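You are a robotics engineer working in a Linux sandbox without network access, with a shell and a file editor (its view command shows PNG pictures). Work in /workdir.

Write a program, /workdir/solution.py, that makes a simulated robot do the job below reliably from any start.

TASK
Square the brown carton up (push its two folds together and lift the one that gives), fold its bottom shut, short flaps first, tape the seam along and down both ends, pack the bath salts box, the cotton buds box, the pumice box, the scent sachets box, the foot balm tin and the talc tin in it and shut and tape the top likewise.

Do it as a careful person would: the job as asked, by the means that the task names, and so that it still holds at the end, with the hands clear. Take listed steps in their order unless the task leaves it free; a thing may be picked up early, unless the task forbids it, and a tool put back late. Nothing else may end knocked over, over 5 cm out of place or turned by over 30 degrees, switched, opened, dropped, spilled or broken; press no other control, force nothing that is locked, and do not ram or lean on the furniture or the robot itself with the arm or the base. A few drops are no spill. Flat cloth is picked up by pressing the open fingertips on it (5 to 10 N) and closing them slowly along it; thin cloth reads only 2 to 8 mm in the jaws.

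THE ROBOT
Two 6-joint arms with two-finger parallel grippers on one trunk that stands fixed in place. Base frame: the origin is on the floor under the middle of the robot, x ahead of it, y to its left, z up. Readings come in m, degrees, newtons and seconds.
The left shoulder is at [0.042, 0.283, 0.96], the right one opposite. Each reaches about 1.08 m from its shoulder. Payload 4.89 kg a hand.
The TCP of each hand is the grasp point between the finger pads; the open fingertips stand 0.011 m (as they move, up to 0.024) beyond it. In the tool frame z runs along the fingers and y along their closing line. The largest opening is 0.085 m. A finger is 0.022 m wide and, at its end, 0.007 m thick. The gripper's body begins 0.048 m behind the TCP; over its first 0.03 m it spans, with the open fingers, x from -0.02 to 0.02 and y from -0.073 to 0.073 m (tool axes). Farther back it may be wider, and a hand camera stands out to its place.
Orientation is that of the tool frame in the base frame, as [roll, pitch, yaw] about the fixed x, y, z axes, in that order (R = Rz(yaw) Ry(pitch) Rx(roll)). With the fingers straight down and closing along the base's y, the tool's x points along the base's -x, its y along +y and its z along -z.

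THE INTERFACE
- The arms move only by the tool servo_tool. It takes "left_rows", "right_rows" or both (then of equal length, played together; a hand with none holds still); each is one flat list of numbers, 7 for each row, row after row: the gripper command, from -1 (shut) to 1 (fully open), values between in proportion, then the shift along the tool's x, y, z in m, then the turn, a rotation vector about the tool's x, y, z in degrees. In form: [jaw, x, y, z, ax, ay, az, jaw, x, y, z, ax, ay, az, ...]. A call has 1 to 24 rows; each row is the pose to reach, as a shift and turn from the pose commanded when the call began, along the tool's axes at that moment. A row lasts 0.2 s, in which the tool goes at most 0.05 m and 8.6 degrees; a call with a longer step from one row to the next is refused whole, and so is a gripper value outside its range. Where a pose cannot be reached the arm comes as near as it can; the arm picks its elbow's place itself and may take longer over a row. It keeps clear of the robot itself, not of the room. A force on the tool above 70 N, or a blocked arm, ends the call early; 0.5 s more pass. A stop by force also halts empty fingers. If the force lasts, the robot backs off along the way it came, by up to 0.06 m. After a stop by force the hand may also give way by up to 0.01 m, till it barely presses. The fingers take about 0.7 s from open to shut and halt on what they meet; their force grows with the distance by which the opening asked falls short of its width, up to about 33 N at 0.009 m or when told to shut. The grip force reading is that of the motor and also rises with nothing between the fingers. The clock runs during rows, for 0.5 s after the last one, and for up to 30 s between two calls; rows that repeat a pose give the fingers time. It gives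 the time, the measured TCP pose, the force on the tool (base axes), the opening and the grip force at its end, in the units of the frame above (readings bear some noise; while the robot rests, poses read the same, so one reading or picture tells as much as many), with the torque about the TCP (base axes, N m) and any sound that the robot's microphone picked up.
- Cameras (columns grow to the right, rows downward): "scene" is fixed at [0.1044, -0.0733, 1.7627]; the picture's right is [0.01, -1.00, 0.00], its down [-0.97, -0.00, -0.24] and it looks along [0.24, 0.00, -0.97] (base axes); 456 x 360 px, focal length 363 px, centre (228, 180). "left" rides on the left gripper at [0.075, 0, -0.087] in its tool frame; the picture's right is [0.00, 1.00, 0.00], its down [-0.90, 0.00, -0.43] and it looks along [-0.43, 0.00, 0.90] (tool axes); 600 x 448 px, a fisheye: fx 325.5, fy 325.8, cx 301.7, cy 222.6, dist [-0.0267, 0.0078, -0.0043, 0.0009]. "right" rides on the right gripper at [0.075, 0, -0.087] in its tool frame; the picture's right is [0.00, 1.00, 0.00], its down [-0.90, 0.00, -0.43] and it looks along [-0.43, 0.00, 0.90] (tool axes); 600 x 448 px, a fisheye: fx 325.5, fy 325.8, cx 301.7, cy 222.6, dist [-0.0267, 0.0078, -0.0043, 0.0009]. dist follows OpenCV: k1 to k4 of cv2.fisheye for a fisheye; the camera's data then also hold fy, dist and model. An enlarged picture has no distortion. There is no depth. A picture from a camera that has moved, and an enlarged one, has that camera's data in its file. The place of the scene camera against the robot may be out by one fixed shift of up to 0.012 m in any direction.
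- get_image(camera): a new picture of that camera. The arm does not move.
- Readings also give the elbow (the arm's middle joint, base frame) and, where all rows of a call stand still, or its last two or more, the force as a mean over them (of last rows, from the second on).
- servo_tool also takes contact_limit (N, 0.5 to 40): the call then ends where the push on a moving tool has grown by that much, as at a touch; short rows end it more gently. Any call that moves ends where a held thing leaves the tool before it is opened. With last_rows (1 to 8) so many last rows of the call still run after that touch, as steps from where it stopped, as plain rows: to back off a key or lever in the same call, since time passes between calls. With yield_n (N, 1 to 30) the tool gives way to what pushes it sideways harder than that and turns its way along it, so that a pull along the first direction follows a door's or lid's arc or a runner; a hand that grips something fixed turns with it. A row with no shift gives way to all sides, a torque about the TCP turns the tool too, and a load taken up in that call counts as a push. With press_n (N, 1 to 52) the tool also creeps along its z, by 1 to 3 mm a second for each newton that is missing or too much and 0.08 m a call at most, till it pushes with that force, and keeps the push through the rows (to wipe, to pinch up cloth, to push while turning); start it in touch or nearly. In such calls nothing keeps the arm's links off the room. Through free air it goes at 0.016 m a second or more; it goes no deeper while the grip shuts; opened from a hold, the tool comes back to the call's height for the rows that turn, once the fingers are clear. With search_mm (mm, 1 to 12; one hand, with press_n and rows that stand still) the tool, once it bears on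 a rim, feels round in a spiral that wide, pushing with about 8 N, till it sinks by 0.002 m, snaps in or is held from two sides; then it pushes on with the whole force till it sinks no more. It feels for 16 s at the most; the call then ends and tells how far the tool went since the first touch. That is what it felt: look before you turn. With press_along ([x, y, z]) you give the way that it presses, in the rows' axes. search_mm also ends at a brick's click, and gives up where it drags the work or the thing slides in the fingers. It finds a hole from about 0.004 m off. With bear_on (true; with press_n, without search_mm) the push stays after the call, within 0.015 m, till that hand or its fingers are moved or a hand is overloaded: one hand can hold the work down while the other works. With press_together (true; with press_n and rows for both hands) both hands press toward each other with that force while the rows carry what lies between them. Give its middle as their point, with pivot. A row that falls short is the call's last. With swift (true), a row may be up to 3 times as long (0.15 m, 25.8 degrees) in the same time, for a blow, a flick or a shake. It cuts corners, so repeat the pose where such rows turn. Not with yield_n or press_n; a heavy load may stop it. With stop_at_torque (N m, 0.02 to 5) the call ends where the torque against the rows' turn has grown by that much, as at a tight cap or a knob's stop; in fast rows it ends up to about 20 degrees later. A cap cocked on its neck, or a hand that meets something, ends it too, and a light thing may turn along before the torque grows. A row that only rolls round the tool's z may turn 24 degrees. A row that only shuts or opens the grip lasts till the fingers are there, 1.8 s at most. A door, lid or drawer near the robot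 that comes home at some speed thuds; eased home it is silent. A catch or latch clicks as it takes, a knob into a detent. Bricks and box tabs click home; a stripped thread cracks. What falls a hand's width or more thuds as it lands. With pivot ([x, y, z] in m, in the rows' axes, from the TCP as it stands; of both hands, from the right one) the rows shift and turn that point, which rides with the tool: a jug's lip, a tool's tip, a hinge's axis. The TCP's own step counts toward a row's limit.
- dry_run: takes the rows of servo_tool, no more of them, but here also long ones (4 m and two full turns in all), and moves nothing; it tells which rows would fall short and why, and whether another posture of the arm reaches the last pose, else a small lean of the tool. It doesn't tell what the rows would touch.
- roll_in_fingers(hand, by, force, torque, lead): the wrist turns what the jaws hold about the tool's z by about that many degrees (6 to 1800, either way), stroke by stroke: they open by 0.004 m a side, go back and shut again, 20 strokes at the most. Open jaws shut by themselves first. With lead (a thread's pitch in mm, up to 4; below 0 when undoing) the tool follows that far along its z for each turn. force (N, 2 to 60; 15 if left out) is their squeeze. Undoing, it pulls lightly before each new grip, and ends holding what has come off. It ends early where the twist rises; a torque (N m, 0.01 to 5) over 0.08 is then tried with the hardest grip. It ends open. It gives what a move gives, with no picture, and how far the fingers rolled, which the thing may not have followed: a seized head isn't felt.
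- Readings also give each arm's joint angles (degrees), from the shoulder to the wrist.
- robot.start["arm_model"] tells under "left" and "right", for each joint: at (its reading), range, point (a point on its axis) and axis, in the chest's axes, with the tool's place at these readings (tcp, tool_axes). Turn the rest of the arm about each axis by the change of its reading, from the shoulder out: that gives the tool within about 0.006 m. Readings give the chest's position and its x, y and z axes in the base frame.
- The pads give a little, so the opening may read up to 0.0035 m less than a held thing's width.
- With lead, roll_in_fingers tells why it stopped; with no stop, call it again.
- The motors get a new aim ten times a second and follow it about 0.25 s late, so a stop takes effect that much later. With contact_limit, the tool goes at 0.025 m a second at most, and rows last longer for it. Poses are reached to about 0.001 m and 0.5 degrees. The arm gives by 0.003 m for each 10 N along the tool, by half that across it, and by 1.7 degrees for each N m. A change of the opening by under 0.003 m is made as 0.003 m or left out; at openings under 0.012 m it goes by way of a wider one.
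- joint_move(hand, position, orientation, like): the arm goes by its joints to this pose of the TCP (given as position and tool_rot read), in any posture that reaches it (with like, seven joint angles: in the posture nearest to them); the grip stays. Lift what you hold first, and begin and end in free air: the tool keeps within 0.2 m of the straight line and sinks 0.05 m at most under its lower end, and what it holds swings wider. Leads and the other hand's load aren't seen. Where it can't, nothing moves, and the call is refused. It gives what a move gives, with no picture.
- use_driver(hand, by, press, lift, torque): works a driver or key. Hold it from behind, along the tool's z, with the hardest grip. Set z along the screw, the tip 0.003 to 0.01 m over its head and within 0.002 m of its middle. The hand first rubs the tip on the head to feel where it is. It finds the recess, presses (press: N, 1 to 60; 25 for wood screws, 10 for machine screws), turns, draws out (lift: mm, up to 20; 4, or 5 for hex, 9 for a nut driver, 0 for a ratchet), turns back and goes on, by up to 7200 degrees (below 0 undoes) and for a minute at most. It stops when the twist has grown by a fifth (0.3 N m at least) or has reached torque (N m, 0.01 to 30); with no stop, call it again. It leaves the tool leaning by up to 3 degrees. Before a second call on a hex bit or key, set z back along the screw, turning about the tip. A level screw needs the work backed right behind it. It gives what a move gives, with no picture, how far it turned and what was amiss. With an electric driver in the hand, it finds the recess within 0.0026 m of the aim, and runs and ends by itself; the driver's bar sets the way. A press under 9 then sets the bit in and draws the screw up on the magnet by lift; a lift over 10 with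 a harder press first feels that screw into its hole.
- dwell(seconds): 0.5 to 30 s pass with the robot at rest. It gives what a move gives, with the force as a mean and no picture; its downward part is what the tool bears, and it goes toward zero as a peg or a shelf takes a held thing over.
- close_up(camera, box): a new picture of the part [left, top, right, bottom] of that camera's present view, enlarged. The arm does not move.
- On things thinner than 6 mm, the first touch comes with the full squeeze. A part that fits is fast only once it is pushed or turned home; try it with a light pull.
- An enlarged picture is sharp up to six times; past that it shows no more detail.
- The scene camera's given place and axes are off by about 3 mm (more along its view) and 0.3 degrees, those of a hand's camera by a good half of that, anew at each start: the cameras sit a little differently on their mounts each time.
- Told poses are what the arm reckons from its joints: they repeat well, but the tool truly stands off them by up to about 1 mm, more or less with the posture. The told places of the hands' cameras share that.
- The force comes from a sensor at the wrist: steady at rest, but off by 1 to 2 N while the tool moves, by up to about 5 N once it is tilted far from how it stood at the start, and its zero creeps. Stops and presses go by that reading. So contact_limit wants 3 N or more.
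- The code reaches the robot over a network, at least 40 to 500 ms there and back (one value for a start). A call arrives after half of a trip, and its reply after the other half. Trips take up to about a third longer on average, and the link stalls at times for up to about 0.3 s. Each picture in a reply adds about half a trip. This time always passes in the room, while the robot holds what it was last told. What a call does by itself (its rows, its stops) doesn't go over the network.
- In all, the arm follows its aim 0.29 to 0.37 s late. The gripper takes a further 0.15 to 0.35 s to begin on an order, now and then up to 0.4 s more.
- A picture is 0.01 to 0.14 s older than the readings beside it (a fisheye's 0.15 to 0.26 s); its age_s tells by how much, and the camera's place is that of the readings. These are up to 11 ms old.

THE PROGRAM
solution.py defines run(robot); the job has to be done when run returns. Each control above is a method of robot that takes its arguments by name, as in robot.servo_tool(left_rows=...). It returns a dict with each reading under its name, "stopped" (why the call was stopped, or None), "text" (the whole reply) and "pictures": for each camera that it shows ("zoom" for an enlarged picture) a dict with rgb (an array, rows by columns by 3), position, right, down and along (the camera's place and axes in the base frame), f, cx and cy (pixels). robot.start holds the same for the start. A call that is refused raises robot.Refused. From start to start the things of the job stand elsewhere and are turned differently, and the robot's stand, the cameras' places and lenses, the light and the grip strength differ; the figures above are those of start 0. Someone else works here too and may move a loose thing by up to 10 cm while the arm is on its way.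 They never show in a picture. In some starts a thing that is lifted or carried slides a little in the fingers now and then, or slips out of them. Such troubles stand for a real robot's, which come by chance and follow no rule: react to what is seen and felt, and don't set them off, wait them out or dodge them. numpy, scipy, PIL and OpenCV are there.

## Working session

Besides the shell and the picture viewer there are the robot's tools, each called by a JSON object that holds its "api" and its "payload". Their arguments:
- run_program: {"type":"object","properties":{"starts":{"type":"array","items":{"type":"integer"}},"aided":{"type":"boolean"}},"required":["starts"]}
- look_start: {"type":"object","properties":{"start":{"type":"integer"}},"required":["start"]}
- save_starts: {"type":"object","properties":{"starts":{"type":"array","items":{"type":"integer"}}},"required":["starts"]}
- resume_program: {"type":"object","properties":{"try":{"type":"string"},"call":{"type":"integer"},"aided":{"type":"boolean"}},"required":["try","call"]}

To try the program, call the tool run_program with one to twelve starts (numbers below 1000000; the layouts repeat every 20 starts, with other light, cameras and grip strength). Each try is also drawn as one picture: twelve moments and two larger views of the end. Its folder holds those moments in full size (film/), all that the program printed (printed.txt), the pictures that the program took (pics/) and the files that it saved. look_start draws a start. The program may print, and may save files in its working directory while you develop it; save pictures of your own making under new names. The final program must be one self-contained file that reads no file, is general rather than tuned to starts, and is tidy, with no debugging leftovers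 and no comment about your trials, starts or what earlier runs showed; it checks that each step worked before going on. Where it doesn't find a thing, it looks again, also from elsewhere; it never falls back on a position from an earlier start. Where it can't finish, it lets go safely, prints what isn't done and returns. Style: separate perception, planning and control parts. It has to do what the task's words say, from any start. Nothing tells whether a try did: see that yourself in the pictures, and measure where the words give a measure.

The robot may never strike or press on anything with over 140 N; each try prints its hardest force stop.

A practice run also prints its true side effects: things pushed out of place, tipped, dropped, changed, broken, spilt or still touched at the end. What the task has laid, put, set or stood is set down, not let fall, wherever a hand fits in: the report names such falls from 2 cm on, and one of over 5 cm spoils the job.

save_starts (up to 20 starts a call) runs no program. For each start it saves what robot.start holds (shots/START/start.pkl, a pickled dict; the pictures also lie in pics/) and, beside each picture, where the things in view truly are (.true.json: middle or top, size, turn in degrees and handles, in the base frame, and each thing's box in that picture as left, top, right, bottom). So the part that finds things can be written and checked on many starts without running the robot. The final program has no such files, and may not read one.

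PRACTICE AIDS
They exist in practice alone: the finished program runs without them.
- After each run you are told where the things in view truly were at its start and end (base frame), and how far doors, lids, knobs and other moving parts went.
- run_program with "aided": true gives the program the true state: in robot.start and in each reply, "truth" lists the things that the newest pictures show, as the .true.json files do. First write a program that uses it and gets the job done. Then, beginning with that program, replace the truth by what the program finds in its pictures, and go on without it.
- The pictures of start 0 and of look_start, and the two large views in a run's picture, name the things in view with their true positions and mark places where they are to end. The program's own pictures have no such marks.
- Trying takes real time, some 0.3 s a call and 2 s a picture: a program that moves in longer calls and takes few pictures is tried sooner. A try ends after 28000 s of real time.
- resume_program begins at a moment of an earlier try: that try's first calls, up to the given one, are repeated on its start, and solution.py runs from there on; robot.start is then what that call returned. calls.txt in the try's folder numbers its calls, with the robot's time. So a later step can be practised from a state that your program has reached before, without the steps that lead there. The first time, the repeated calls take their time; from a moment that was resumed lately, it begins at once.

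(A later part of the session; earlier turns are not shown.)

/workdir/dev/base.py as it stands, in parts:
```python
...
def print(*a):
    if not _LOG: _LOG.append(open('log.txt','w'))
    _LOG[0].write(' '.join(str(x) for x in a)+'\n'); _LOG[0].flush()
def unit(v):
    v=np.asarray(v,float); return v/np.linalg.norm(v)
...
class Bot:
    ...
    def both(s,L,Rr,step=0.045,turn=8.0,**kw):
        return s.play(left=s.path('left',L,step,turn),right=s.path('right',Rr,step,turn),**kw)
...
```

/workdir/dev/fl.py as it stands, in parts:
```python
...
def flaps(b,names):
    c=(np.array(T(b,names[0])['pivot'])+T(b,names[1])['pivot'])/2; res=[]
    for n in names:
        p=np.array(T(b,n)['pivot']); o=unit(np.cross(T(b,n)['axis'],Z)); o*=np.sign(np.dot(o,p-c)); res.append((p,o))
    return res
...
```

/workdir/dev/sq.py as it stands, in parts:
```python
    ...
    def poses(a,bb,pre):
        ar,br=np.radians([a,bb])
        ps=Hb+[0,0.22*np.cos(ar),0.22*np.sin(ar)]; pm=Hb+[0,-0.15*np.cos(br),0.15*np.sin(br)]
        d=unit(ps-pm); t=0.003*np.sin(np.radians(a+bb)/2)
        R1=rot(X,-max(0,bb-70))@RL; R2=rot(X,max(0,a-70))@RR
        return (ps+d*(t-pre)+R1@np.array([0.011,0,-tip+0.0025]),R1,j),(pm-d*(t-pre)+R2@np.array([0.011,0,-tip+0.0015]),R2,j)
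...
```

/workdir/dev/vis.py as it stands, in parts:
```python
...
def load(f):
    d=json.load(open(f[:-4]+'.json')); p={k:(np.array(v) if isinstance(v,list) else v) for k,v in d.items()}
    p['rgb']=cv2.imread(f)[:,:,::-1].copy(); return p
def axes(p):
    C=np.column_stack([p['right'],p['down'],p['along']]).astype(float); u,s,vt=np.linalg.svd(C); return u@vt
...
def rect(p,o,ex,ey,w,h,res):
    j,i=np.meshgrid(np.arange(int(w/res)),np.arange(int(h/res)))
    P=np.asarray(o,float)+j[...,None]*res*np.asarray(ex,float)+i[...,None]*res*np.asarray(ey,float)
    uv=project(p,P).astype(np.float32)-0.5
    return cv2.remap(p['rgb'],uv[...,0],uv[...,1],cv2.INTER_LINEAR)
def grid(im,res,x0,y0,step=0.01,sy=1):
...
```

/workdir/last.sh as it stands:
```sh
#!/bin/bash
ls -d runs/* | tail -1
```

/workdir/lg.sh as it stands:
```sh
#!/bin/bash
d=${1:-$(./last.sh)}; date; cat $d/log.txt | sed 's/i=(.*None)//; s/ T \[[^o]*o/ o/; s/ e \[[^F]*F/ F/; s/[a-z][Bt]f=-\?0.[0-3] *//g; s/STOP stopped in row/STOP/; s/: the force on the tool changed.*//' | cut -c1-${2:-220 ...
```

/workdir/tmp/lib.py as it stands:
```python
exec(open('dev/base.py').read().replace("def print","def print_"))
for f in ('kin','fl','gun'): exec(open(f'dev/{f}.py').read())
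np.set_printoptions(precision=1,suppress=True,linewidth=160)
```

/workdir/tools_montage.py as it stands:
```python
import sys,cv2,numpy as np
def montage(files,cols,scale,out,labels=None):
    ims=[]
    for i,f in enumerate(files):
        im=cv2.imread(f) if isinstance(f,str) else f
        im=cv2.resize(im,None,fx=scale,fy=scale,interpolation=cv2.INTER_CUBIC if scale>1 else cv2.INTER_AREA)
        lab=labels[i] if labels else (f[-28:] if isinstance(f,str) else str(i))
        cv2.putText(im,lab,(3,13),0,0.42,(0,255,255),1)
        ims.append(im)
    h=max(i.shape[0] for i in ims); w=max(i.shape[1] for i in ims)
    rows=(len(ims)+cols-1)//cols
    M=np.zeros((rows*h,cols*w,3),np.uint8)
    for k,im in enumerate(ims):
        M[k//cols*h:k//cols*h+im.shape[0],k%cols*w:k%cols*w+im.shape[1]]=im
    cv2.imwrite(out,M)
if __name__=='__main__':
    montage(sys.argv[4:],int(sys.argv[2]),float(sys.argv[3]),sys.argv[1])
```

{"api": "run_program", "payload": {"starts": [5,0], "aided": true}}

```text
start 5: the program ran to its end; ended at 44 s after 25 calls; force stops 0; side effects: none; picture: runs/033_start5/film.png
truly, at the start (base frame, m): brown carton middle [0.444, 0.254, 0.75], turned -90.0 degrees; bath salts box middle [0.525, -0.189, 0.766], turned -170.0 degrees; brown carton inside top [0.4, 0.255, 0.826], turned -90.0 degrees; cotton buds box middle [0.557, -0.069, 0.764], turned -90.0 degrees; pumice box middle [0.43, -0.219, 0.762], turned 6.0 degrees; scent sachets box middle [0.437, -0.064, 0.763], turned 82.0 degrees; foot balm tin middle [0.399, -0.153, 0.763], turned 80.0 degrees; talc tin middle [0.367, -0.079, 0.767], turned -113.0 degrees; red tape gun middle [0.458, 0.516, 0.777], turned -2.0 degrees; brown carton left top flap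 middle [0.53, 0.289, 0.756], turned to 0.0 degrees (shut 90.0, open 0.0); brown carton front top flap middle [0.533, 0.254, 0.75], turned to 0.0 degrees (shut 90.0, open 0.0); brown carton right top flap middle [0.528, 0.069, 0.752], turned to -0.0 degrees (shut 90.0, open 0.0); carton leaflet middle [0.771, 0.047, 0.873], turned -97.0 degrees; brown carton left wall middle [0.445, 0.29, 0.756], turned to 2.0 degrees (shut 90.0, open 0.0); brown carton right wall middle [0.443, 0.069, 0.752], turned to 2.0 degrees (shut 90.0, open 0.0); brown carton back top flap middle [0.532, 0.104, 0.759], turned to 0.0 degrees (shut 90.0, open 0.0)
truly, at the end (base frame, m): brown carton middle [0.444, 0.254, 0.75], turned -90.0 degrees; bath salts box middle [0.525, -0.189, 0.766], turned -170.0 degrees; brown carton inside top [0.4, 0.255, 0.826], turned -90.0 degrees; cotton buds box middle [0.557, -0.069, 0.764], turned -90.0 degrees; pumice box middle [0.43, -0.219, 0.762], turned 6.0 degrees; scent sachets box middle [0.437, -0.064, 0.763], turned 82.0 degrees; foot balm tin middle [0.399, -0.153, 0.763], turned 80.0 degrees; talc tin middle [0.367, -0.079, 0.767], turned -113.0 degrees; red tape gun middle [0.458, 0.516, 0.777], turned -2.0 degrees; brown carton left wall middle [0.445, 0.29, 0.756], turned to 2.0 degrees (shut 90.0, open 0.0); brown carton left bottom flap middle [0.36, 0.29, 0.756], turned to 0.0 degrees (shut 90.0, open 0.0); brown carton left top flap middle [0.53, 0.289, 0.756], turned to 0.0 degrees (shut 90.0, open 0.0); brown carton front bottom flap middle [0.356, 0.255, 0.75], turned to 0.0 degrees (shut 90.0, open 0.0); brown carton front top flap middle [0.533, 0.254, 0.75], turned to 0.0 degrees (shut 90.0, open 0.0); packing board middle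 [0.454, 0.189, 0.744], turned -90.0 degrees; brown carton back wall middle [0.443, 0.105, 0.759], turned to 178.0 degrees (shut 90.0, open 0.0)
truly, parts that move: brown carton left top flap turns from 90 (shut) to 0 (open) degrees: 0 at the start, 0 to 0 on the way, 0 at the end; brown carton front top flap turns from 90 (shut) to 0 (open) degrees: 0 at the start, 0 to 0 on the way, 0 at the end; brown carton right top flap turns from 90 (shut) to 0 (open) degrees: -0 at the start, -0 to -0 on the way, -0 at the end; brown carton left wall turns from 90 (shut) to 0 (open) degrees: 2 at the start, 2 to 2 on the way, 2 at the end; brown carton right wall turns from 90 (shut) to 0 (open) degrees: 2 at the start, 2 to 2 on the way, 2 at the end; brown carton back top flap turns from 90 (shut) to 0 (open) degrees: 0 at the start, 0 to 0 on the way, 0 at the end; brown carton left bottom flap turns from 90 (shut) to 0 (open) degrees: 0 at the start, 0 to 0 on the way, 0 at the end; brown carton front bottom flap turns from 90 (shut) to 0 (open) degrees: 0 at the start, 0 to 0 on the way, 0 at the end

start 0: the program ran to its end; ended at 53 s after 25 calls; force stops 0; side effects: none; picture: runs/033_start0/film.png
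truly, at the start (base frame, m): brown carton middle [0.395, 0.16, 0.75], turned -90.0 degrees; bath salts box middle [0.402, -0.156, 0.766], turned 8.0 degrees; brown carton inside top [0.35, 0.16, 0.826], turned -90.0 degrees; cotton buds box middle [0.517, -0.175, 0.764], turned -55.0 degrees; pumice box middle [0.257, -0.283, 0.762], turned -91.0 degrees; scent sachets box middle [0.416, -0.312, 0.763], turned -7.0 degrees; foot balm tin middle [0.334, -0.293, 0.763], turned -70.0 degrees; talc tin middle [0.291, -0.203, 0.767], turned 19.0 degrees; brown carton left top flap middle [0.48, 0.195, 0.756], turned to 0.0 degrees (shut 90.0, open 0.0); brown carton front top flap middle [0.484, 0.16, 0.75], turned to 0.0 degrees (shut 90.0, open 0.0); carton leaflet middle [0.724, -0.064, 0.873], turned -88.0 degrees; brown carton back top flap middle [0.484, 0.01, 0.759], turned to 0.0 degrees (shut 90.0, open 0.0); brown carton left wall middle [0.395, 0.195, 0.756], turned to 2.0 degrees (shut 90.0, open 0.0); packing board middle [0.405, 0.095, 0.744], turned -90.0 degrees; brown carton right top flap middle [0.48, -0.025, 0.752], turned to -0.0 degrees (shut 90.0, open 0.0); red tape gun middle [0.406, 0.422, 0.777], turned -2.0 degrees
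truly, at the end (base frame, m): brown carton middle [0.395, 0.16, 0.75], turned -90.0 degrees; bath salts box middle [0.402, -0.156, 0.766], turned 8.0 degrees; brown carton inside top [0.35, 0.16, 0.826], turned -90.0 degrees; cotton buds box middle [0.517, -0.175, 0.764], turned -55.0 degrees; pumice box middle [0.257, -0.283, 0.762], turned -91.0 degrees; scent sachets box middle [0.416, -0.312, 0.763], turned -7.0 degrees; foot balm tin middle [0.334, -0.293, 0.763], turned -70.0 degrees; talc tin middle [0.291, -0.203, 0.767], turned 19.0 degrees; red tape gun middle [0.407, 0.422, 0.777], turned -2.0 degrees; brown carton left wall middle [0.395, 0.195, 0.756], turned to 2.0 degrees (shut 90.0, open 0.0); brown carton left bottom flap middle [0.31, 0.195, 0.756], turned to 0.0 degrees (shut 90.0, open 0.0); brown carton left top flap middle [0.48, 0.195, 0.756], turned to 0.0 degrees (shut 90.0, open 0.0); brown carton front bottom flap middle [0.306, 0.16, 0.75], turned to 0.0 degrees (shut 90.0, open 0.0); brown carton front top flap middle [0.484, 0.16, 0.75], turned to 0.0 degrees (shut 90.0, open 0.0); packing board middle [0.405, 0.095, 0.744], turned -90.0 degrees; brown carton back wall middle [0.395, 0.01, 0.759], turned to 178.0 degrees (shut 90.0, open 0.0)
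truly, parts that move: brown carton left top flap turns from 90 (shut) to 0 (open) degrees: 0 at the start, 0 to 0 on the way, 0 at the end; brown carton front top flap turns from 90 (shut) to 0 (open) degrees: 0 at the start, 0 to 0 on the way, 0 at the end; brown carton back top flap turns from 90 (shut) to 0 (open) degrees: 0 at the start, 0 to 0 on the way, 0 at the end; brown carton left wall turns from 90 (shut) to 0 (open) degrees: 2 at the start, 2 to 2 on the way, 2 at the end; brown carton right top flap turns from 90 (shut) to 0 (open) degrees: -0 at the start, -0 to -0 on the way, -0 at the end; brown carton right wall turns from 90 (shut) to 0 (open) degrees: 2 at the start, 2 to 2 on the way, 2 at the end; brown carton back wall turns from 90 (shut) to 0 (open) degrees: 178 at the start, 178 to 178 on the way, 178 at the end; brown carton right bottom flap turns from 90 (shut) to 0 (open) degrees: -0 at the start, -0 to -0 on the way, -0 at the end
```

```bash
cd /workdir; ls -d runs/* | tail -2; for d in $(ls -d runs/* | tail -2); do stat -c '%y %n' $d/pics/*.png | sed -n '1p;$p'; done; ./lg.sh
```

```text
runs/033_start0
runs/033_start5
1970-01-01 00:00:00.000000000 +0000 runs/033_start0/pics/000_left.png
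1970-01-01 00:00:00.000000000 +0000 runs/033_start0/pics/028_left.png
1970-01-01 00:00:00.000000000 +0000 runs/033_start5/pics/000_left.png
1970-01-01 00:00:00.000000000 +0000 runs/033_start5/pics/028_left.png
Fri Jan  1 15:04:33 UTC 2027
outline l [420.4 -99.9 1150.5] F [-2.1 2.1 -2.3] o0.0 30.5
[[-0.9703491605992492, 0.2417074813164302, -0.0], [0.0, 0.0, -1.0], [-0.2417074813164302, -0.9703491605992492, -0.0]]
outline l [420.2 -99.9 1150.5] F [-2.0 1.9 -2.3] o0.0 30.9
[[-0.2417074813164302, -0.9703491605992492, -0.0], [0.0, 0.0, -1.0], [0.9703491605992492, -0.2417074813164302, -0.0]]
outline l [420.2 -99.9 1150.6] F [-2.2 1.9 -2.4] o51.5 0.2
[[-0.2417074813164302, -0.9703491605992492, -0.0], [0.0, 0.0, -1.0], [0.9703491605992492, -0.2417074813164302, -0.0]]
outline l [420.2 -99.9 1150.5] F [-2.0 2.0 -2.2] o85.1 0.0
[[-0.2417074813164302, -0.9703491605992492, -0.0], [0.0, 0.0, -1.0], [0.9703491605992492, -0.2417074813164302, -0.0]]
{'name': 'red tape gun', 'centre': [0.458, 0.516, 0.777], 'size': [0.307, 0.125, 0.058], 'yaw': -2.0, 'tilt': 0, 'foot_top_z': [0.748, 0.806], 'handles': [[0.364, 0.503, 0.777]]}
grip l [417.1 500.7 777.3] F [-0.3 -1.4 1.7] o22.1 37.5
```

```bash
cd /workdir; cat > tmp/t.py <<'EOF'
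exec(open('tmp/lib.py').read()); exec(open('dev/vis.py').read())
import glob
p=np.array([0.42,-0.1,1.15]); zt=-Y; ims=[]
fs=sorted(glob.glob('runs/033_start0/pics/*_zoom.png'))
for f in fs:
    pic=load(f); v=unit((pic['position']-p)*[1,0,1]); a=np.cross(zt,v)
    im=rect(pic,p-0.1*a-0.26*zt,a,zt,0.22,0.3,0.0006); im=(255*(im/255.)**0.6).astype(np.uint8); ims.append(grid(im,0.0006,-0.1,-0.26,0.02)[:,:,::-1])
cv2.imwrite('tmp/m.png',np.hstack(ims))
EOF
python3 tmp/t.py; python3 tools_montage.py tmp/m2.png 4 0.7 $(ls runs/033_start5/pics/*.png | tail -4)
```

```text
(no output)
```

View /workdir/tmp/m.png

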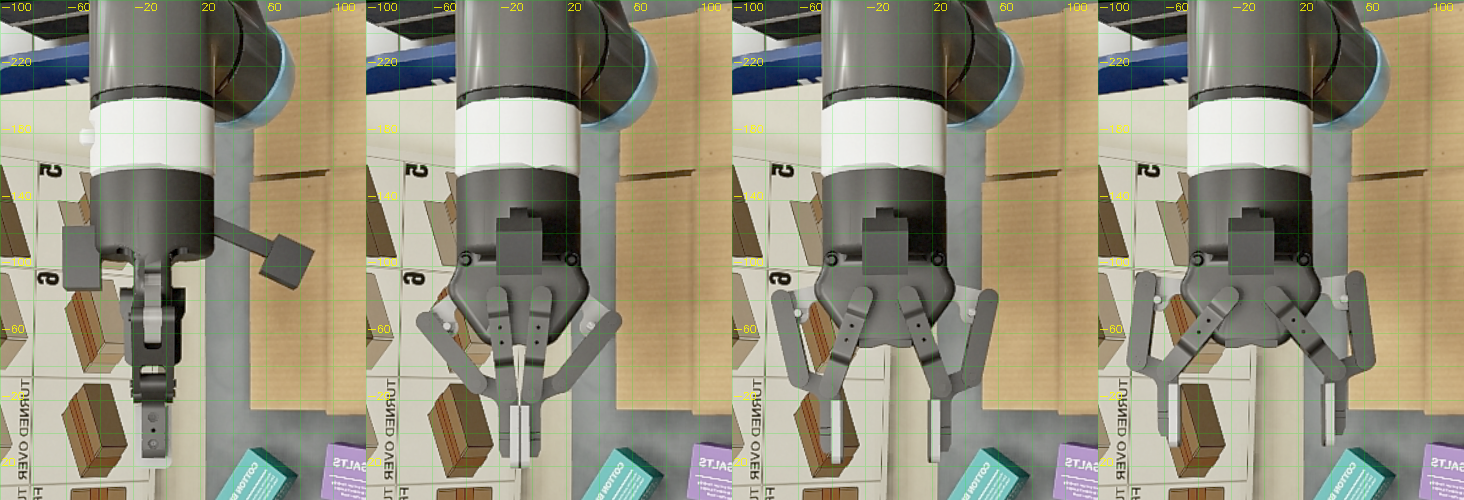

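View /workdir/tmp/m2.png

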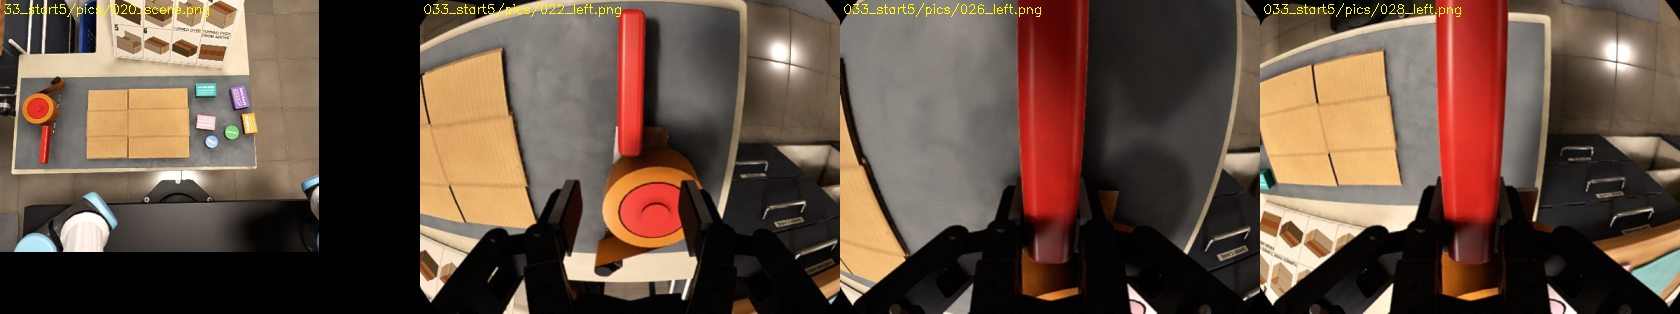

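```bash
cd /workdir
python3 tools_montage.py tmp/m.png 5 0.72 $(for i in $(seq 0 19); do ls shots/$i/pics/*scene.png; done); python3 - <<'EOF'
import json,glob,numpy as np
L={}
for i in range(20):
    T={}
    for f in glob.glob(f'/workdir/shots/{i}/pics/*.true.json'):
        d=json.load(open(f)); d=d if isinstance(d,list) else d.get('things',d)
        for t in d: T[t['name']]=t
    L[i]=T
    want=['packing board','red tape gun','carton leaflet','brown carton','bath salts box','cotton buds box','pumice box','scent sachets box','foot balm tin','talc tin']
    b=T.get('packing board'); lf=T.get('carton leaflet')
    print(i,'miss',[w for w in want if w not in T],'board',b and (b['centre'][:2],b['yaw']),'leaf',lf and (lf['centre'][:2],lf['yaw']),'other',[k for k in T if k not in want and not k.startswith('brown')])
json.dump(L,open('/workdir/tmp/layouts.json','w'))
print(L[0]['carton leaflet'],L[0]['bath salts box'],L[0]['brown carton'])
EOF
```

```text
0 miss [] board ([0.405, 0.095], -90.0) leaf ([0.724, -0.064], -88.0) other []
1 miss [] board ([0.455, 0.195], -90.0) leaf ([0.768, 0.107], -87.0) other []
2 miss ['red tape gun', 'brown carton'] board ([0.672, 0.099], -135.0) leaf ([0.769, -0.246], -142.0) other []
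3 miss [] board ([0.455, 0.195], -90.0) leaf ([0.751, -0.001], -88.0) other []
4 miss ['packing board', 'carton leaflet'] board None leaf None other []
5 miss ['packing board'] board None leaf ([0.771, 0.047], -97.0) other []
6 miss ['red tape gun', 'brown carton'] board ([0.663, 0.101], -136.0) leaf ([0.776, -0.24], -136.0) other []
7 miss ['packing board', 'red tape gun', 'brown carton'] board None leaf ([0.898, -0.279], -136.0) other []
8 miss ['brown carton'] board ([0.455, 0.195], -90.0) leaf ([0.745, 0.04], -92.0) other []
9 miss ['packing board'] board None leaf ([0.763, 0.105], -97.0) other []
10 miss ['packing board', 'red tape gun', 'brown carton'] board None leaf ([0.794, -0.25], -132.0) other []
11 miss ['packing board', 'carton leaflet', 'brown carton'] board None leaf None other []
12 miss ['packing board'] board None leaf ([0.736, 0.058], -88.0) other []
13 miss ['packing board'] board None leaf ([0.727, 0.012], -85.0) other []
14 miss ['brown carton'] board ([0.672, 0.099], -135.0) leaf ([0.775, -0.267], -137.0) other []
15 miss ['red tape gun', 'carton leaflet', 'brown carton'] board ([0.455, 0.045], -90.0) leaf None other []
16 miss ['carton leaflet', 'brown carton'] board ([0.555, 0.195], -90.0) leaf None other []
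17 miss ['brown carton'] board ([0.442, 0.087], -90.0) leaf ([0.775, -0.09], -88.0) other []
18 miss ['brown carton'] board ([0.444, 0.04], -90.0) leaf ([0.767, -0.093], -85.0) other []
19 miss ['red tape gun'] board ([0.405, 0.095], -90.0) leaf ([0.708, -0.06], -87.0) other []
{'name': 'carton leaflet', 'centre': [0.724, -0.064, 0.873], 'size': [0.42, 0.193, 0.265], 'yaw': -88.0, 'tilt': 0, 'foot_top_z': [0.74, 1.005], 'box': [-54, 107, 265, 477]} {'name': 'bath salts box', 'centre': [0.402, -0.156, 0.766], 'size': [0.078, 0.05, 0.036], 'yaw': 8.0, 'tilt': 0, 'foot_top_z': [0.748, 0.784], 'box': [-24, -86, 82, 38]} {'name': 'brown carton', 'centre': [0.395, 0.16, 0.75], 'size': [0.22, 0.101, 0.004], 'yaw': -90.0, 'tilt': 0, 'foot_top_z': [0.748, 0.751], 'box': [209, -125, 384, -50]}
```

View /workdir/tmp/m.png

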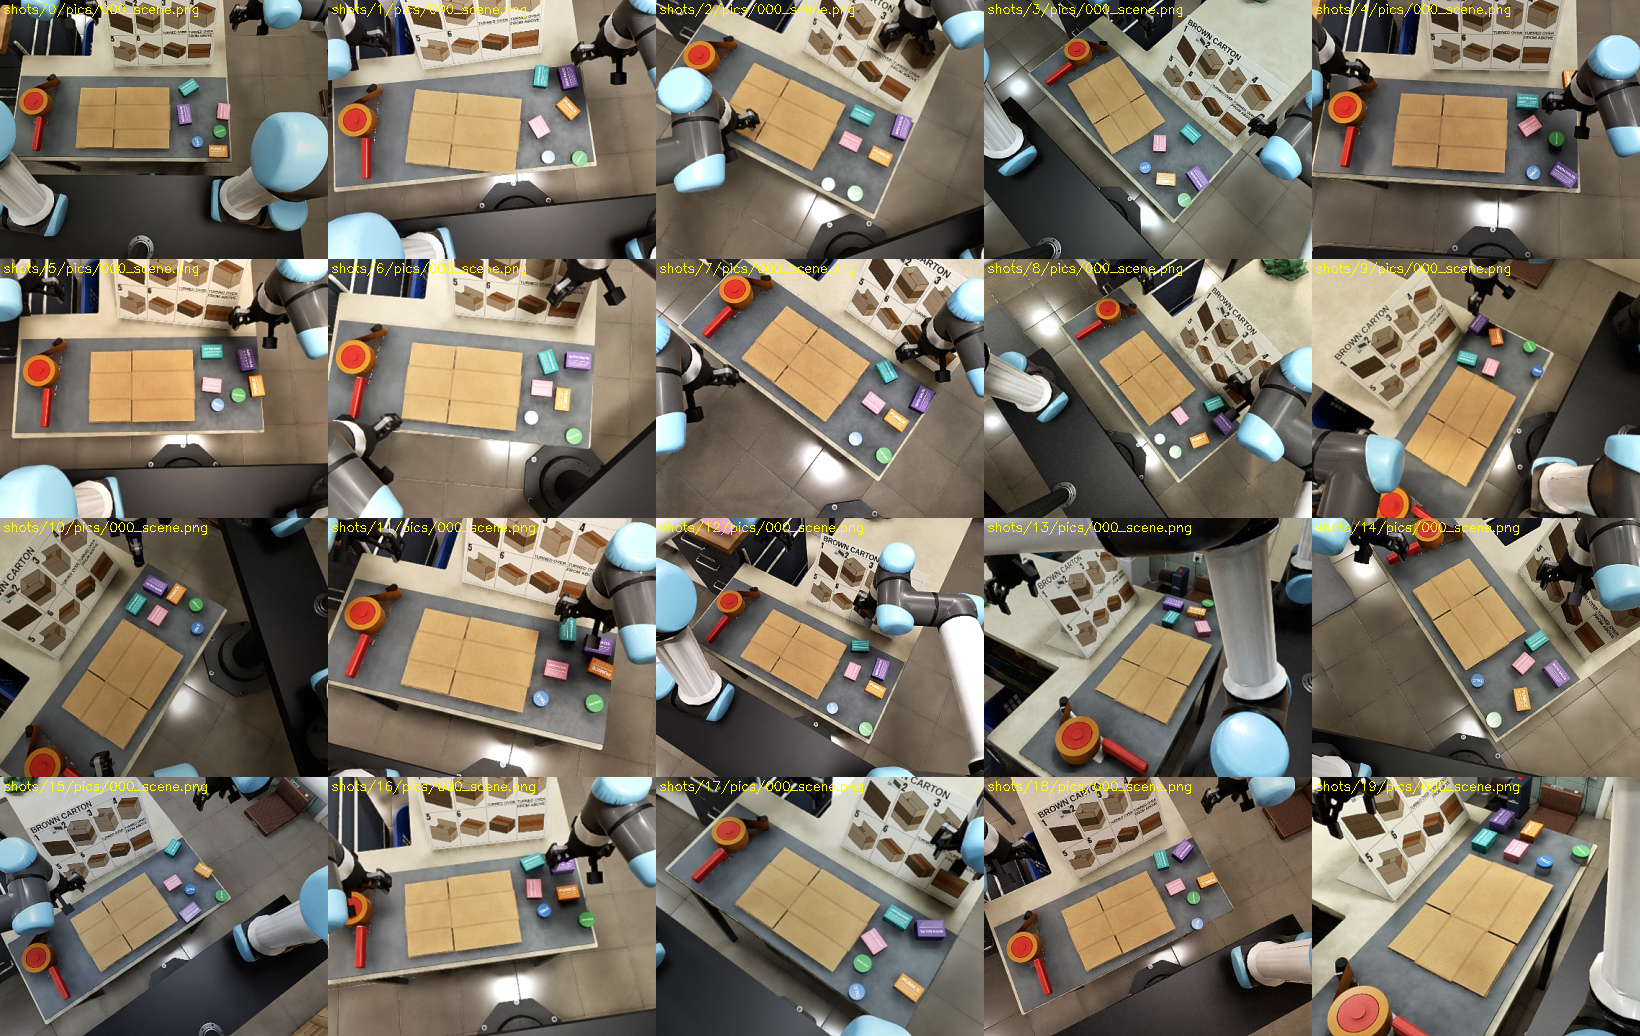

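```bash
mkdir -p /workdir/src && cd /workdir/src && cat > s1_geom.py <<'EOF'
"""Square up a flat carton, shut and tape its bottom, pack six goods, shut and tape its top.

Parts: geometry, the things, perception, planning (arm model, hand poses, choices) and control.
Lengths are in metres, angles in degrees, forces in newtons. A pose is a 4 x 4 matrix.
"""
from collections import namedtuple
from itertools import permutations, product

import cv2
import numpy as np
from scipy.spatial.transform import Rotation

# ======================================================================================
# Geometry
# ======================================================================================

X, Y, Z = np.eye(3)
HANDS = ("left", "right")


def unit(v):
    return v / np.linalg.norm(v, axis=-1, keepdims=True)


def sin(degrees):
    return np.sin(np.radians(degrees))


def cos(degrees):
    return np.cos(np.radians(degrees))


def pose(position=(0, 0, 0), axes=np.eye(3)):
    result = np.zeros(np.shape(axes)[:-2] + (4, 4))
    result[..., :3, :3], result[..., :3, 3], result[..., 3, 3] = axes, position, 1
    return result


def turned(axis, degrees):
    return pose(axes=Rotation.from_rotvec(np.radians(degrees) * axis).as_matrix())


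def placed(x, y, z, yaw):
    return pose((x, y, z)) @ turned(Z, yaw)


def yaw_of(frame):
    return np.degrees(np.arctan2(frame[1, 0], frame[0, 0]))


def apply(frame, points):
    return np.asarray(points) @ np.swapaxes(frame[..., :3, :3], -1, -2) + frame[..., None, :3, 3]


def difference(start, end):
    """Shift and rotation vector that lead from one pose to another, in the axes of the first."""
    step = np.linalg.inv(start) @ end
    return step[..., :3, 3], Rotation.from_matrix(step[..., :3, :3]).as_rotvec(degrees=True)


def blend(start, end, share):
    shift, spin = difference(start, end)
    return start @ pose(shift * share, Rotation.from_rotvec(spin * share, degrees=True).as_matrix())


def apart(first, second):
    """Distance and angle between two poses."""
    return tuple(np.linalg.norm(part, axis=-1) for part in difference(first, second))


def stages(*marks):
    """Rows that run evenly through marks, each given as (number of rows to get there, values...)."""
    rows = [np.array(marks[0][1:], float)]
    for count, *values in marks[1:]:
        rows += list(np.linspace(rows[-1], values, count + 1)[1:])
    return rows


EOF
cat > s2_things.py <<'EOF'
# ======================================================================================
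# The things
# ======================================================================================

BOARD_Z = 0.748
BOARD_HALF = np.array([0.43, 0.17])

# The carton, measured between its creases. Its frame has x along the seam.
HALF_LENGTH, HALF_WIDTH, HALF_HEIGHT = 0.11, 0.075, 0.051
FLAP, CARD = 0.076, 0.003
SHORT_DROP = 0.004                      # the short flaps hinge this much below the long ones
FLAT_HALF = np.array([HALF_LENGTH + HALF_WIDTH, HALF_HEIGHT + FLAP])
ON_FLAPS = FLAP + HALF_HEIGHT - 0.001   # height of its middle on the open flaps,
ON_SIDE = HALF_WIDTH + CARD             # on a long wall
ON_BOTTOM = HALF_HEIGHT + CARD          # and on the shut bottom

# The tape gun lies on its side. Its frame has x from the handle to the head and z up.
GUN_HALF = np.array([0.154, 0.063, 0.029])
GUN_GRIP = np.array([-0.042, -0.0165, 0.0])
GUN_ROLL, ROLL_RADIUS = np.array([0.036, 0.011, 0.0]), 0.0545
GUN_ROLLER, ROLLER_RADIUS = np.array([0.1412, -0.0497, 0.0]), 0.012
HANDLE_ENDS, HANDLE_WIDTH = (-0.153, -0.026), 0.022

# Goods: length, width and height, whether round, and the range of their hue.
Good = namedtuple("Good", "size round hue")
GOODS = {
    "bath salts box": Good((0.078, 0.050, 0.036), False, (255, 300)),
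    "cotton buds box": Good((0.072, 0.046, 0.032), False, (160, 195)),
    "pumice box": Good((0.070, 0.044, 0.028), False, (18, 45)),
    "scent sachets box": Good((0.064, 0.048, 0.030), False, (320, 356)),
    "foot balm tin": Good((0.050, 0.050, 0.030), True, (90, 150)),
    "talc tin": Good((0.044, 0.044, 0.038), True, (200, 240)),
}

# The hand fits into the carton only along its centre line, so the goods go there in three stacks:
# place along the seam, lower thing, upper thing.
STACKS = (
    (-0.0640, "bath salts box", "pumice box"),
    (0.0665, "cotton buds box", "scent sachets box"),
    (0.0025, "talc tin", "foot balm tin"),
)

Box = namedtuple("Box", "frame half")


EOF
cat > s4_arm.py <<'EOF'
# ======================================================================================
# Planning: the arms and what they must keep clear of
# ======================================================================================

SIDE = {"left": 1.0, "right": -1.0}
SHOULDER = {hand: np.array([0.06, 0.42 * side, 0.96]) for hand, side in SIDE.items()}
UPPER_ARM, FOREARM, WRIST_OFFSET, WRIST, HAND_LENGTH = 0.425, 0.3922, 0.1337, 0.100, 0.242
JOINT_LOW = np.array([-165.0, -90, 12, -62, 12, -172])
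JOINT_HIGH = np.array([165.0, 108, 160, 269, 168, 172])
MOST_OPEN = 0.085
ARM_MARGIN = 0.016      # the robot itself halts where its links come this near to each other
DECK = Box(pose((-0.12, 0, 0.4)), np.array([0.3, 0.7, 0.405]))
TABLE = Box(pose((0.7, 0, BOARD_Z - 0.5)), np.array([1.0, 1.5, 0.5]))


def finger_length(opening):
    """How far the fingertips stand beyond the TCP."""
    return np.interp(opening, [0, 0.0425, 0.051, 0.06, 0.073, MOST_OPEN], [0.0235, 0.0215, 0.0206, 0.0187, 0.0155, 0.011])


def forward(hand, joints):
    """Tool poses for rows of six joint angles, and the links as (start, end, radius, balls)."""
    side = SIDE[hand]
    pan, lift, elbow, pitch, swing, roll = np.moveaxis(joints, -1, 0)[..., None]
    out, across = X * cos(pan) - side * Y * sin(pan), Y * cos(pan) + side * X * sin(pan)
    upper, fore, wrist = (out * sin(a) + Z * cos(a) for a in (lift, lift + elbow, lift + elbow - pitch + 90))
    inward = -side * across
    shoulder = SHOULDER[hand] + 0 * out
    knee = shoulder + UPPER_ARM * upper
    wrist1 = knee + FOREARM * fore
    wrist2 = wrist1 + WRIST_OFFSET * inward
    wrist3 = wrist2 + WRIST * wrist
    z = inward * cos(swing) + np.cross(across, wrist) * sin(swing)
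    x = side * np.cross(z, wrist) * sin(roll) - wrist * cos(roll)
    links = (
        (shoulder, shoulder + 0.158 * inward, 0.06, 5),
        (shoulder + 0.138 * inward, shoulder + 0.138 * inward + 0.4 * upper, 0.05, 12),
        (knee + 0.027 * inward, knee + 0.147 * inward, 0.055, 4),
        (knee + 0.007 * inward + 0.01 * fore, wrist1 + 0.007 * inward, 0.039, 14),
        (wrist1 - 0.013 * inward, wrist1 + 0.127 * inward, 0.041, 6),
        (wrist2 - 0.01 * wrist, wrist2 + 0.11 * wrist, 0.041, 5),
        (wrist3 - 0.02 * z, wrist3 + 0.06 * z, 0.041, 4),
    )
    return pose(wrist3 + HAND_LENGTH * z, np.stack([x, np.cross(z, x), z], -1)), links


def inverse(hand, tools):
    """Joint angles for tool poses, with the elbow up; NaN where a pose is out of reach."""
    side, x, z = SIDE[hand], tools[..., :3, 0], tools[..., :3, 2]

    def dot(a, b):
        return (a * b).sum(-1)

    centre = tools[..., :3, 3] - HAND_LENGTH * z - SHOULDER[hand]
    with np.errstate(invalid="ignore", divide="ignore"):
        heading = np.arctan2(centre[..., 1], centre[..., 0])
        heading = heading + side * np.arcsin(WRIST_OFFSET / np.linalg.norm(centre[..., :2], axis=-1))
        out = X * np.cos(heading)[..., None] + Y * np.sin(heading)[..., None]
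        across = np.cross(Z, out)
        wrist = unit(np.cross(z, across))
        reach, rise = dot(centre - WRIST * wrist, out), (centre - WRIST * wrist)[..., 2]
        elbow = np.arccos((reach ** 2 + rise ** 2 - UPPER_ARM ** 2 - FOREARM ** 2) / (2 * UPPER_ARM * FOREARM))
        lift = np.arctan2(reach, rise) - np.arctan2(FOREARM * np.sin(elbow), UPPER_ARM + FOREARM * np.cos(elbow))
        pitch = lift + elbow + np.pi / 2 - np.arctan2(dot(wrist, out), wrist[..., 2])
        swing = np.arccos(-side * dot(across, z))
        roll = np.arctan2(side * dot(np.cross(z, wrist), x), -dot(wrist, x))
        joints = np.degrees(np.stack([-side * heading, lift, elbow, pitch, swing, roll], -1))
        joints[..., 3] = (joints[..., 3] + 76.5) % 360 - 76.5
    return joints


def hand_balls(opening):
    """Balls (x, y, z, radius in tool axes) that cover a hand; the last twelve are its fingers."""
    half, tip = opening / 2, finger_length(opening)
    knuckle = np.array([np.interp(opening, [0, 0.05], [0.054, 0.061]), np.interp(opening, [0, 0.05, MOST_OPEN], [-0.066, -0.079, -0.089])])
    link = np.linspace(knuckle, (half + 0.023, tip - 0.051), 3)
    balls = [(0, 0, -0.16, 0.039), (0, 0, -0.125, 0.039), (0.08, 0, -0.1, 0.021), (0.052, 0, -0.117, 0.01),
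             (-0.04, 0, -0.095, 0.018), (-0.04, 0, -0.112, 0.018), (0, 0.02, -0.078, 0.021), (0, -0.02, -0.078, 0.021)]
    balls += [(x, side * y, z, 0.008) for x in (-0.008, 0.008) for side in (1, -1) for y, z in link]
    balls += [(x, side * (half + y), tip - back, r) for x in (-0.005, 0.005) for side in (1, -1)
              for y, back, r in ((0.0065, 0.034, 0.007), (0.0065, 0.019, 0.007), (0.004, 0.005, 0.005))]
    return np.array(balls)


def box_distance(points, box):
    over = np.abs(apply(np.linalg.inv(box.frame), points)) - box.half
    return np.linalg.norm(np.maximum(over, 0), axis=-1) + np.minimum(over.max(-1), 0)


def ball_gap(first, second):
    """Least gap between two sets of balls, for each row of them."""
    a, b = first[..., :3], second[..., :3]
    square = (a * a).sum(-1)[..., None] + (b * b).sum(-1)[..., None, :] - 2 * a @ np.swapaxes(b, -1, -2)
    return (np.sqrt(np.maximum(square, 0)) - first[..., 3:] - second[..., None, :, 3]).min((-1, -2))


class Arm:
    """One arm in a number of postures, as balls. A load is given as balls in the tool's axes."""

    def __init__(self, hand, joints, opening, load=None):
        self.slack = np.nan_to_num(np.minimum(joints - JOINT_LOW, JOINT_HIGH - joints), nan=-90).min(-1)
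        tools, links = forward(hand, np.nan_to_num(joints))
        self.links = np.concatenate([
            np.insert(np.moveaxis(np.linspace(start, end, count), 0, -2), 3, radius, -1)
            for start, end, radius, count in links], -2)

        def carried(balls):
            points = apply(tools, balls[:, :3])
            return np.concatenate([points, np.broadcast_to(balls[:, 3:], points.shape[:-1] + (1,))], -1)

        hand_part = carried(hand_balls(opening))
        self.body, self.fingers = hand_part[..., :-12, :], hand_part[..., -12:, :]
        self.load = carried(np.zeros((0, 4)) if load is None else load)
        self.end = np.concatenate([hand_part, self.load], -2)

    def own_room(self):
        """Clearance from itself and the deck; a degree left in a joint counts as two millimetres."""
        moving = np.concatenate([self.links[..., 17:, :], self.end], -2)
        return np.minimum.reduce([
            self.slack * 0.002,
            ball_gap(self.end, self.links[..., :35, :]),
            ball_gap(self.links[..., 35:, :], self.links[..., :13, :]) - ARM_MARGIN,
            (box_distance(moving[..., :3], DECK) - moving[..., 3]).min(-1) - ARM_MARGIN])

    def room_among(self, boxes, parts=("links", "end")):
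        balls = np.concatenate([getattr(self, part) for part in parts], -2)
        return np.minimum.reduce([(box_distance(balls[..., :3], box) - balls[..., 3]).min(-1) for box in boxes])

    def room_from(self, other):
        mine, theirs = (np.concatenate([arm.links, arm.end], -2) for arm in (self, other))
        return np.minimum(ball_gap(mine, theirs), ball_gap(self.links, theirs) - ARM_MARGIN).clip(
            max=ball_gap(mine, other.links) - ARM_MARGIN)


EOF
cat > s5_moves.py <<'EOF'
# ======================================================================================
# Planning: the hand poses of each step, in the frame of the thing worked on
# ======================================================================================

Key = namedtuple("Key", "tool opening")


def fingertips(point, back, camera_side, opening):
    """The hand with the middle of its fingertips at point, its wrist toward back."""
    z = -unit(back)
    x = unit(camera_side - z * (camera_side @ z))
    return Key(pose(point - z * finger_length(opening), np.column_stack([x, np.cross(z, x), z])), opening)


def within(frame, keys):
    return [Key(frame @ key.tool, key.opening) for key in keys]


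def moved(key, shift=0 * Z, opening=None):
    return Key(pose(shift) @ key.tool, key.opening if opening is None else opening)


def squaring(long_angle, short_angle, squeeze):
    """Hands at the fold that gives (at +x of the flat carton) and at the other fold.

    The two lower panels stand at the given angles to the board, hinged at the crease between them.
    """
    crease = np.array([HALF_WIDTH - HALF_LENGTH, 0, CARD])
    giving = crease + 2 * HALF_LENGTH * (X * cos(long_angle) + Z * sin(long_angle))
    other = crease + 2 * HALF_WIDTH * (Z * sin(short_angle) - X * cos(short_angle))
    outward = unit(giving - other) * (CARD * sin((long_angle + short_angle) / 2) - squeeze)
    keys = []
    for fold, side, lean, below in ((giving + outward, 1, short_angle, 0.0025), (other - outward, -1, long_angle, 0.0015)):
        lean = max(0.0, lean - 70)
        back, out = Z * cos(lean) + side * X * sin(lean), side * X * cos(lean) - Z * sin(lean)
        keys.append(fingertips(fold + 0.011 * out - below * back, back, out, 0.051))
    return keys


SQUARING = stages((0, 2, 0, 0.0035), (4, 10, 0, 0.003), (6, 22, 0, 0.001), (4, 30, 5, 0.001), (5, 33, 20, 0.001),
                  (7, 35, 40, 0.001), (4, 38, 52, 0.001), (6, 42, 68, 0.001), (6, 45, 85, 0.001), (2, 46, 89, 0.001))
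LOWERING = stages((0, 46, 89, 0.001), (7, 38, 70, 0.001), (9, 20, 70, 0.001), (7, 6, 72, 0.001), (2, 3, 66, 0))

Clasp = namedtuple("Clasp", "roll left_camera right_camera")


def clasp(style, gap, skew=0.0):
    """Both hands on the middles of the end walls, in a frame at the carton's middle."""
    keys = []
    for out, camera in ((-X, style.left_camera), (X, style.right_camera)):
        up = turned(X, style.roll)[:3, 2]
        lean = 38 if camera > 0 else 48
        back, under = out * sin(lean) + up * cos(lean), out * cos(lean) - up * sin(lean)
        key = fingertips(out * (CARD + gap) + 0.011 * under, back, camera * under, 0.055)
        keys.append(Key(pose(out * HALF_LENGTH) @ turned(Y, skew) @ key.tool, key.opening))
    return keys


def quarter_turn(start, end, sense, share, lift=0.0):
    """The carton's middle on its way between two resting frames, rolling a quarter about its x."""
    angle = 90 * share
    frame = blend(start, end, share)
    frame[2, 3] = BOARD_Z + (start[2, 3] - BOARD_Z) * cos(angle) + (end[2, 3] - BOARD_Z) * sin(angle) + lift
    return frame @ turned(X, sense * angle)


# The poses below are given in the carton's mouth frame: x along the seam from the left hand's
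# end to the right hand's, the origin midway between the creases of the upper long flaps.

def short_flaps(angle, gap=0.0, skew=0.0):
    """Both hands on the outer faces of the short flaps, folded in by angle."""
    keys = []
    for end in (-X, X):
        out = turned(Z, skew)[:3, :3] @ end
        along, normal = Z * cos(angle) - out * sin(angle), out * cos(angle) + Z * sin(angle)
        back, side = Z * cos(25) + out * sin(25), out * cos(25) - Z * sin(25)
        point = end * HALF_LENGTH - SHORT_DROP * Z + 0.062 * along + normal * (CARD / 2 + gap + 0.011 * abs(side @ normal))
        keys.append(fingertips(point, back, side, 0.0595))
    return keys


Closing = namedtuple("Closing", "first keep_camera push_camera travel")


def keep_short_flaps(style, height):
    """The open right hand on both short flaps, beside the way of the first long flap."""
    return fingertips(-0.022 * style.first * Y + height * Z, Z, style.keep_camera * Y, MOST_OPEN)


def pinch_long_flap(style, angle, away=0.0, opening=0.0):
    """The left hand on the end of the first long flap."""
    out = style.first * Y
    along, normal = Z * cos(angle) - out * sin(angle), out * cos(angle) + Z * sin(angle)
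    back = along * cos(60) - X * sin(60)
    centre = out * HALF_WIDTH + normal * CARD / 2 + 0.061 * along - 0.103 * X + away * back
    return fingertips(centre - finger_length(opening) * back, back, -X, opening)


def push_long_flap(style, angle, gap=0.0, up=0.0):
    """The right hand with one finger behind the second long flap; at the end it bears on both."""
    out = -style.first * Y
    along, normal = Z * cos(angle) - out * sin(angle), out * cos(angle) + Z * sin(angle)
    point = out * (HALF_WIDTH - 0.02) + 0.055 * along + normal * (CARD + gap) + up * Z + 0.02 * style.travel * X
    return fingertips(point, Z, style.push_camera * X, 0.04)


Brace = namedtuple("Brace", "along across heading lean camera")


def brace(style, height):
    """The right hand's fingertips on the shut flaps, to hold the carton against the gun."""
    out = X * cos(style.heading) + Y * sin(style.heading)
    back, side = Z * cos(style.lean) + out * sin(style.lean), out * cos(style.lean) - Z * sin(style.lean)
    point = style.along * X + style.across * Y + (CARD + height + 0.011 * sin(style.lean)) * Z
    return fingertips(point, back, style.camera * side, 0.021)


GUN_IN_HAND = np.linalg.inv(pose(GUN_GRIP, np.column_stack([-X, Y, -Z])))
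GUN_BALLS = np.array([(x, GUN_GRIP[1], 0, 0.017) for x in np.linspace(-0.14, -0.04, 5)]
                     + [(*(GUN_ROLL + 0.028 * (X * cos(a) + Y * sin(a))), 0.032) for a in range(0, 360, 60)]
                     + [(0.1, -0.03, 0, 0.03), (0.128, -0.04, 0, 0.029)])
GIVE_ALONG, GIVE_ACROSS = 0.0003, 0.002    # m/N at the roller, along and across its line to the grip


def gun_load(in_hand):
    return np.column_stack([apply(in_hand, GUN_BALLS[:, :3]), GUN_BALLS[:, 3]])


def rolling(travel, in_hand, along, height, slope, push_along=0.0, push_down=0.0):
    """The left hand with the gun's roller at a place on the seam's plane, pushing with given forces.

    along runs with the stroke; slope is the angle by which the gun points below that direction.
    """
    ahead = travel * X
    x, y = ahead * cos(slope) - Z * sin(slope), -ahead * sin(slope) - Z * cos(slope)
    gun = pose(ahead * along + Z * height, np.column_stack([x, y, np.cross(x, y)])) @ pose(-GUN_ROLLER)
    lever, push = gun[:3, :3] @ unit(GUN_ROLLER - GUN_GRIP), ahead * push_along - Z * push_down
    give = GIVE_ACROSS * push + (GIVE_ALONG - GIVE_ACROSS) * lever * (lever @ push)
    return Key(pose(give) @ gun @ np.linalg.inv(in_hand), 0.0)


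WALL_AT, TOP_AT = HALF_LENGTH + CARD + ROLLER_RADIUS, CARD + ROLLER_RADIUS    # the roller's middle in touch
LEG = 0.056
START_SLOPE, TOP_SLOPE, END_SLOPE = 48, 75, 153
HAND_OVER, TOP_END = -0.05, 0.106


EOF
cd /workdir && cat > tmp/P.py <<'EOF'
import glob
for f in sorted(glob.glob('/workdir/src/s[1-6]_*.py')): exec(open(f).read())
import json,time
np.set_printoptions(precision=3,suppress=True,linewidth=170)
EOF
cat > tmp/t.py <<'EOF'
exec(open('tmp/P.py').read())
q=np.array([[7.6, 22.0,87.1, 109.1, 90.3, 8.0],[-33.5, 23.0, 75.2, 9.4, 116.8, -18.0]])
T,_=forward('left',q); print(T[:,:3,3],inverse('left',T))
q2=np.array([[-6.5, 11.0, 96.6, 107.6, 90.1, -6.5]]*2); T,_=forward('right',q2); print(T[0],inverse('right',T))
a=Arm('left',q,0.022); b=Arm('right',q2,0.085); print(a.own_room(),b.own_room(),a.room_from(b),a.room_among([TABLE]))
Q=np.repeat(q,500,0); t=time.time(); a=Arm('left',Q,0.02); b=Arm('right',Q,0.02); print(time.time()-t); a.own_room(); print(time.time()-t); a.room_from(b); print(time.time()-t); a.room_among([TABLE]*8); print(time.time()-t)
EOF
python3 tmp/t.py
```

```text
[[0.667 0.205 0.984]
 [0.357 0.587 1.191]] [[  7.6  22.   87.1 109.1  90.3   8. ]
 [-33.5  23.   75.2   9.4 116.8 -18. ]]
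[[-1.    -0.    -0.     0.626]
 [ 0.     1.    -0.002 -0.35 ]
 [ 0.    -0.002 -1.     1.017]
 [ 0.     0.     0.     1.   ]] [[ -6.5  11.   96.6 107.6  90.1  -6.5]
 [ -6.5  11.   96.6 107.6  90.1  -6.5]]
[ 0.103 -0.001] [0.103 0.103] [0.392 0.42 ] [0.152 0.152]
0.01197504997253418
0.04821133613586426
0.24443840980529785
0.28857994079589844
```

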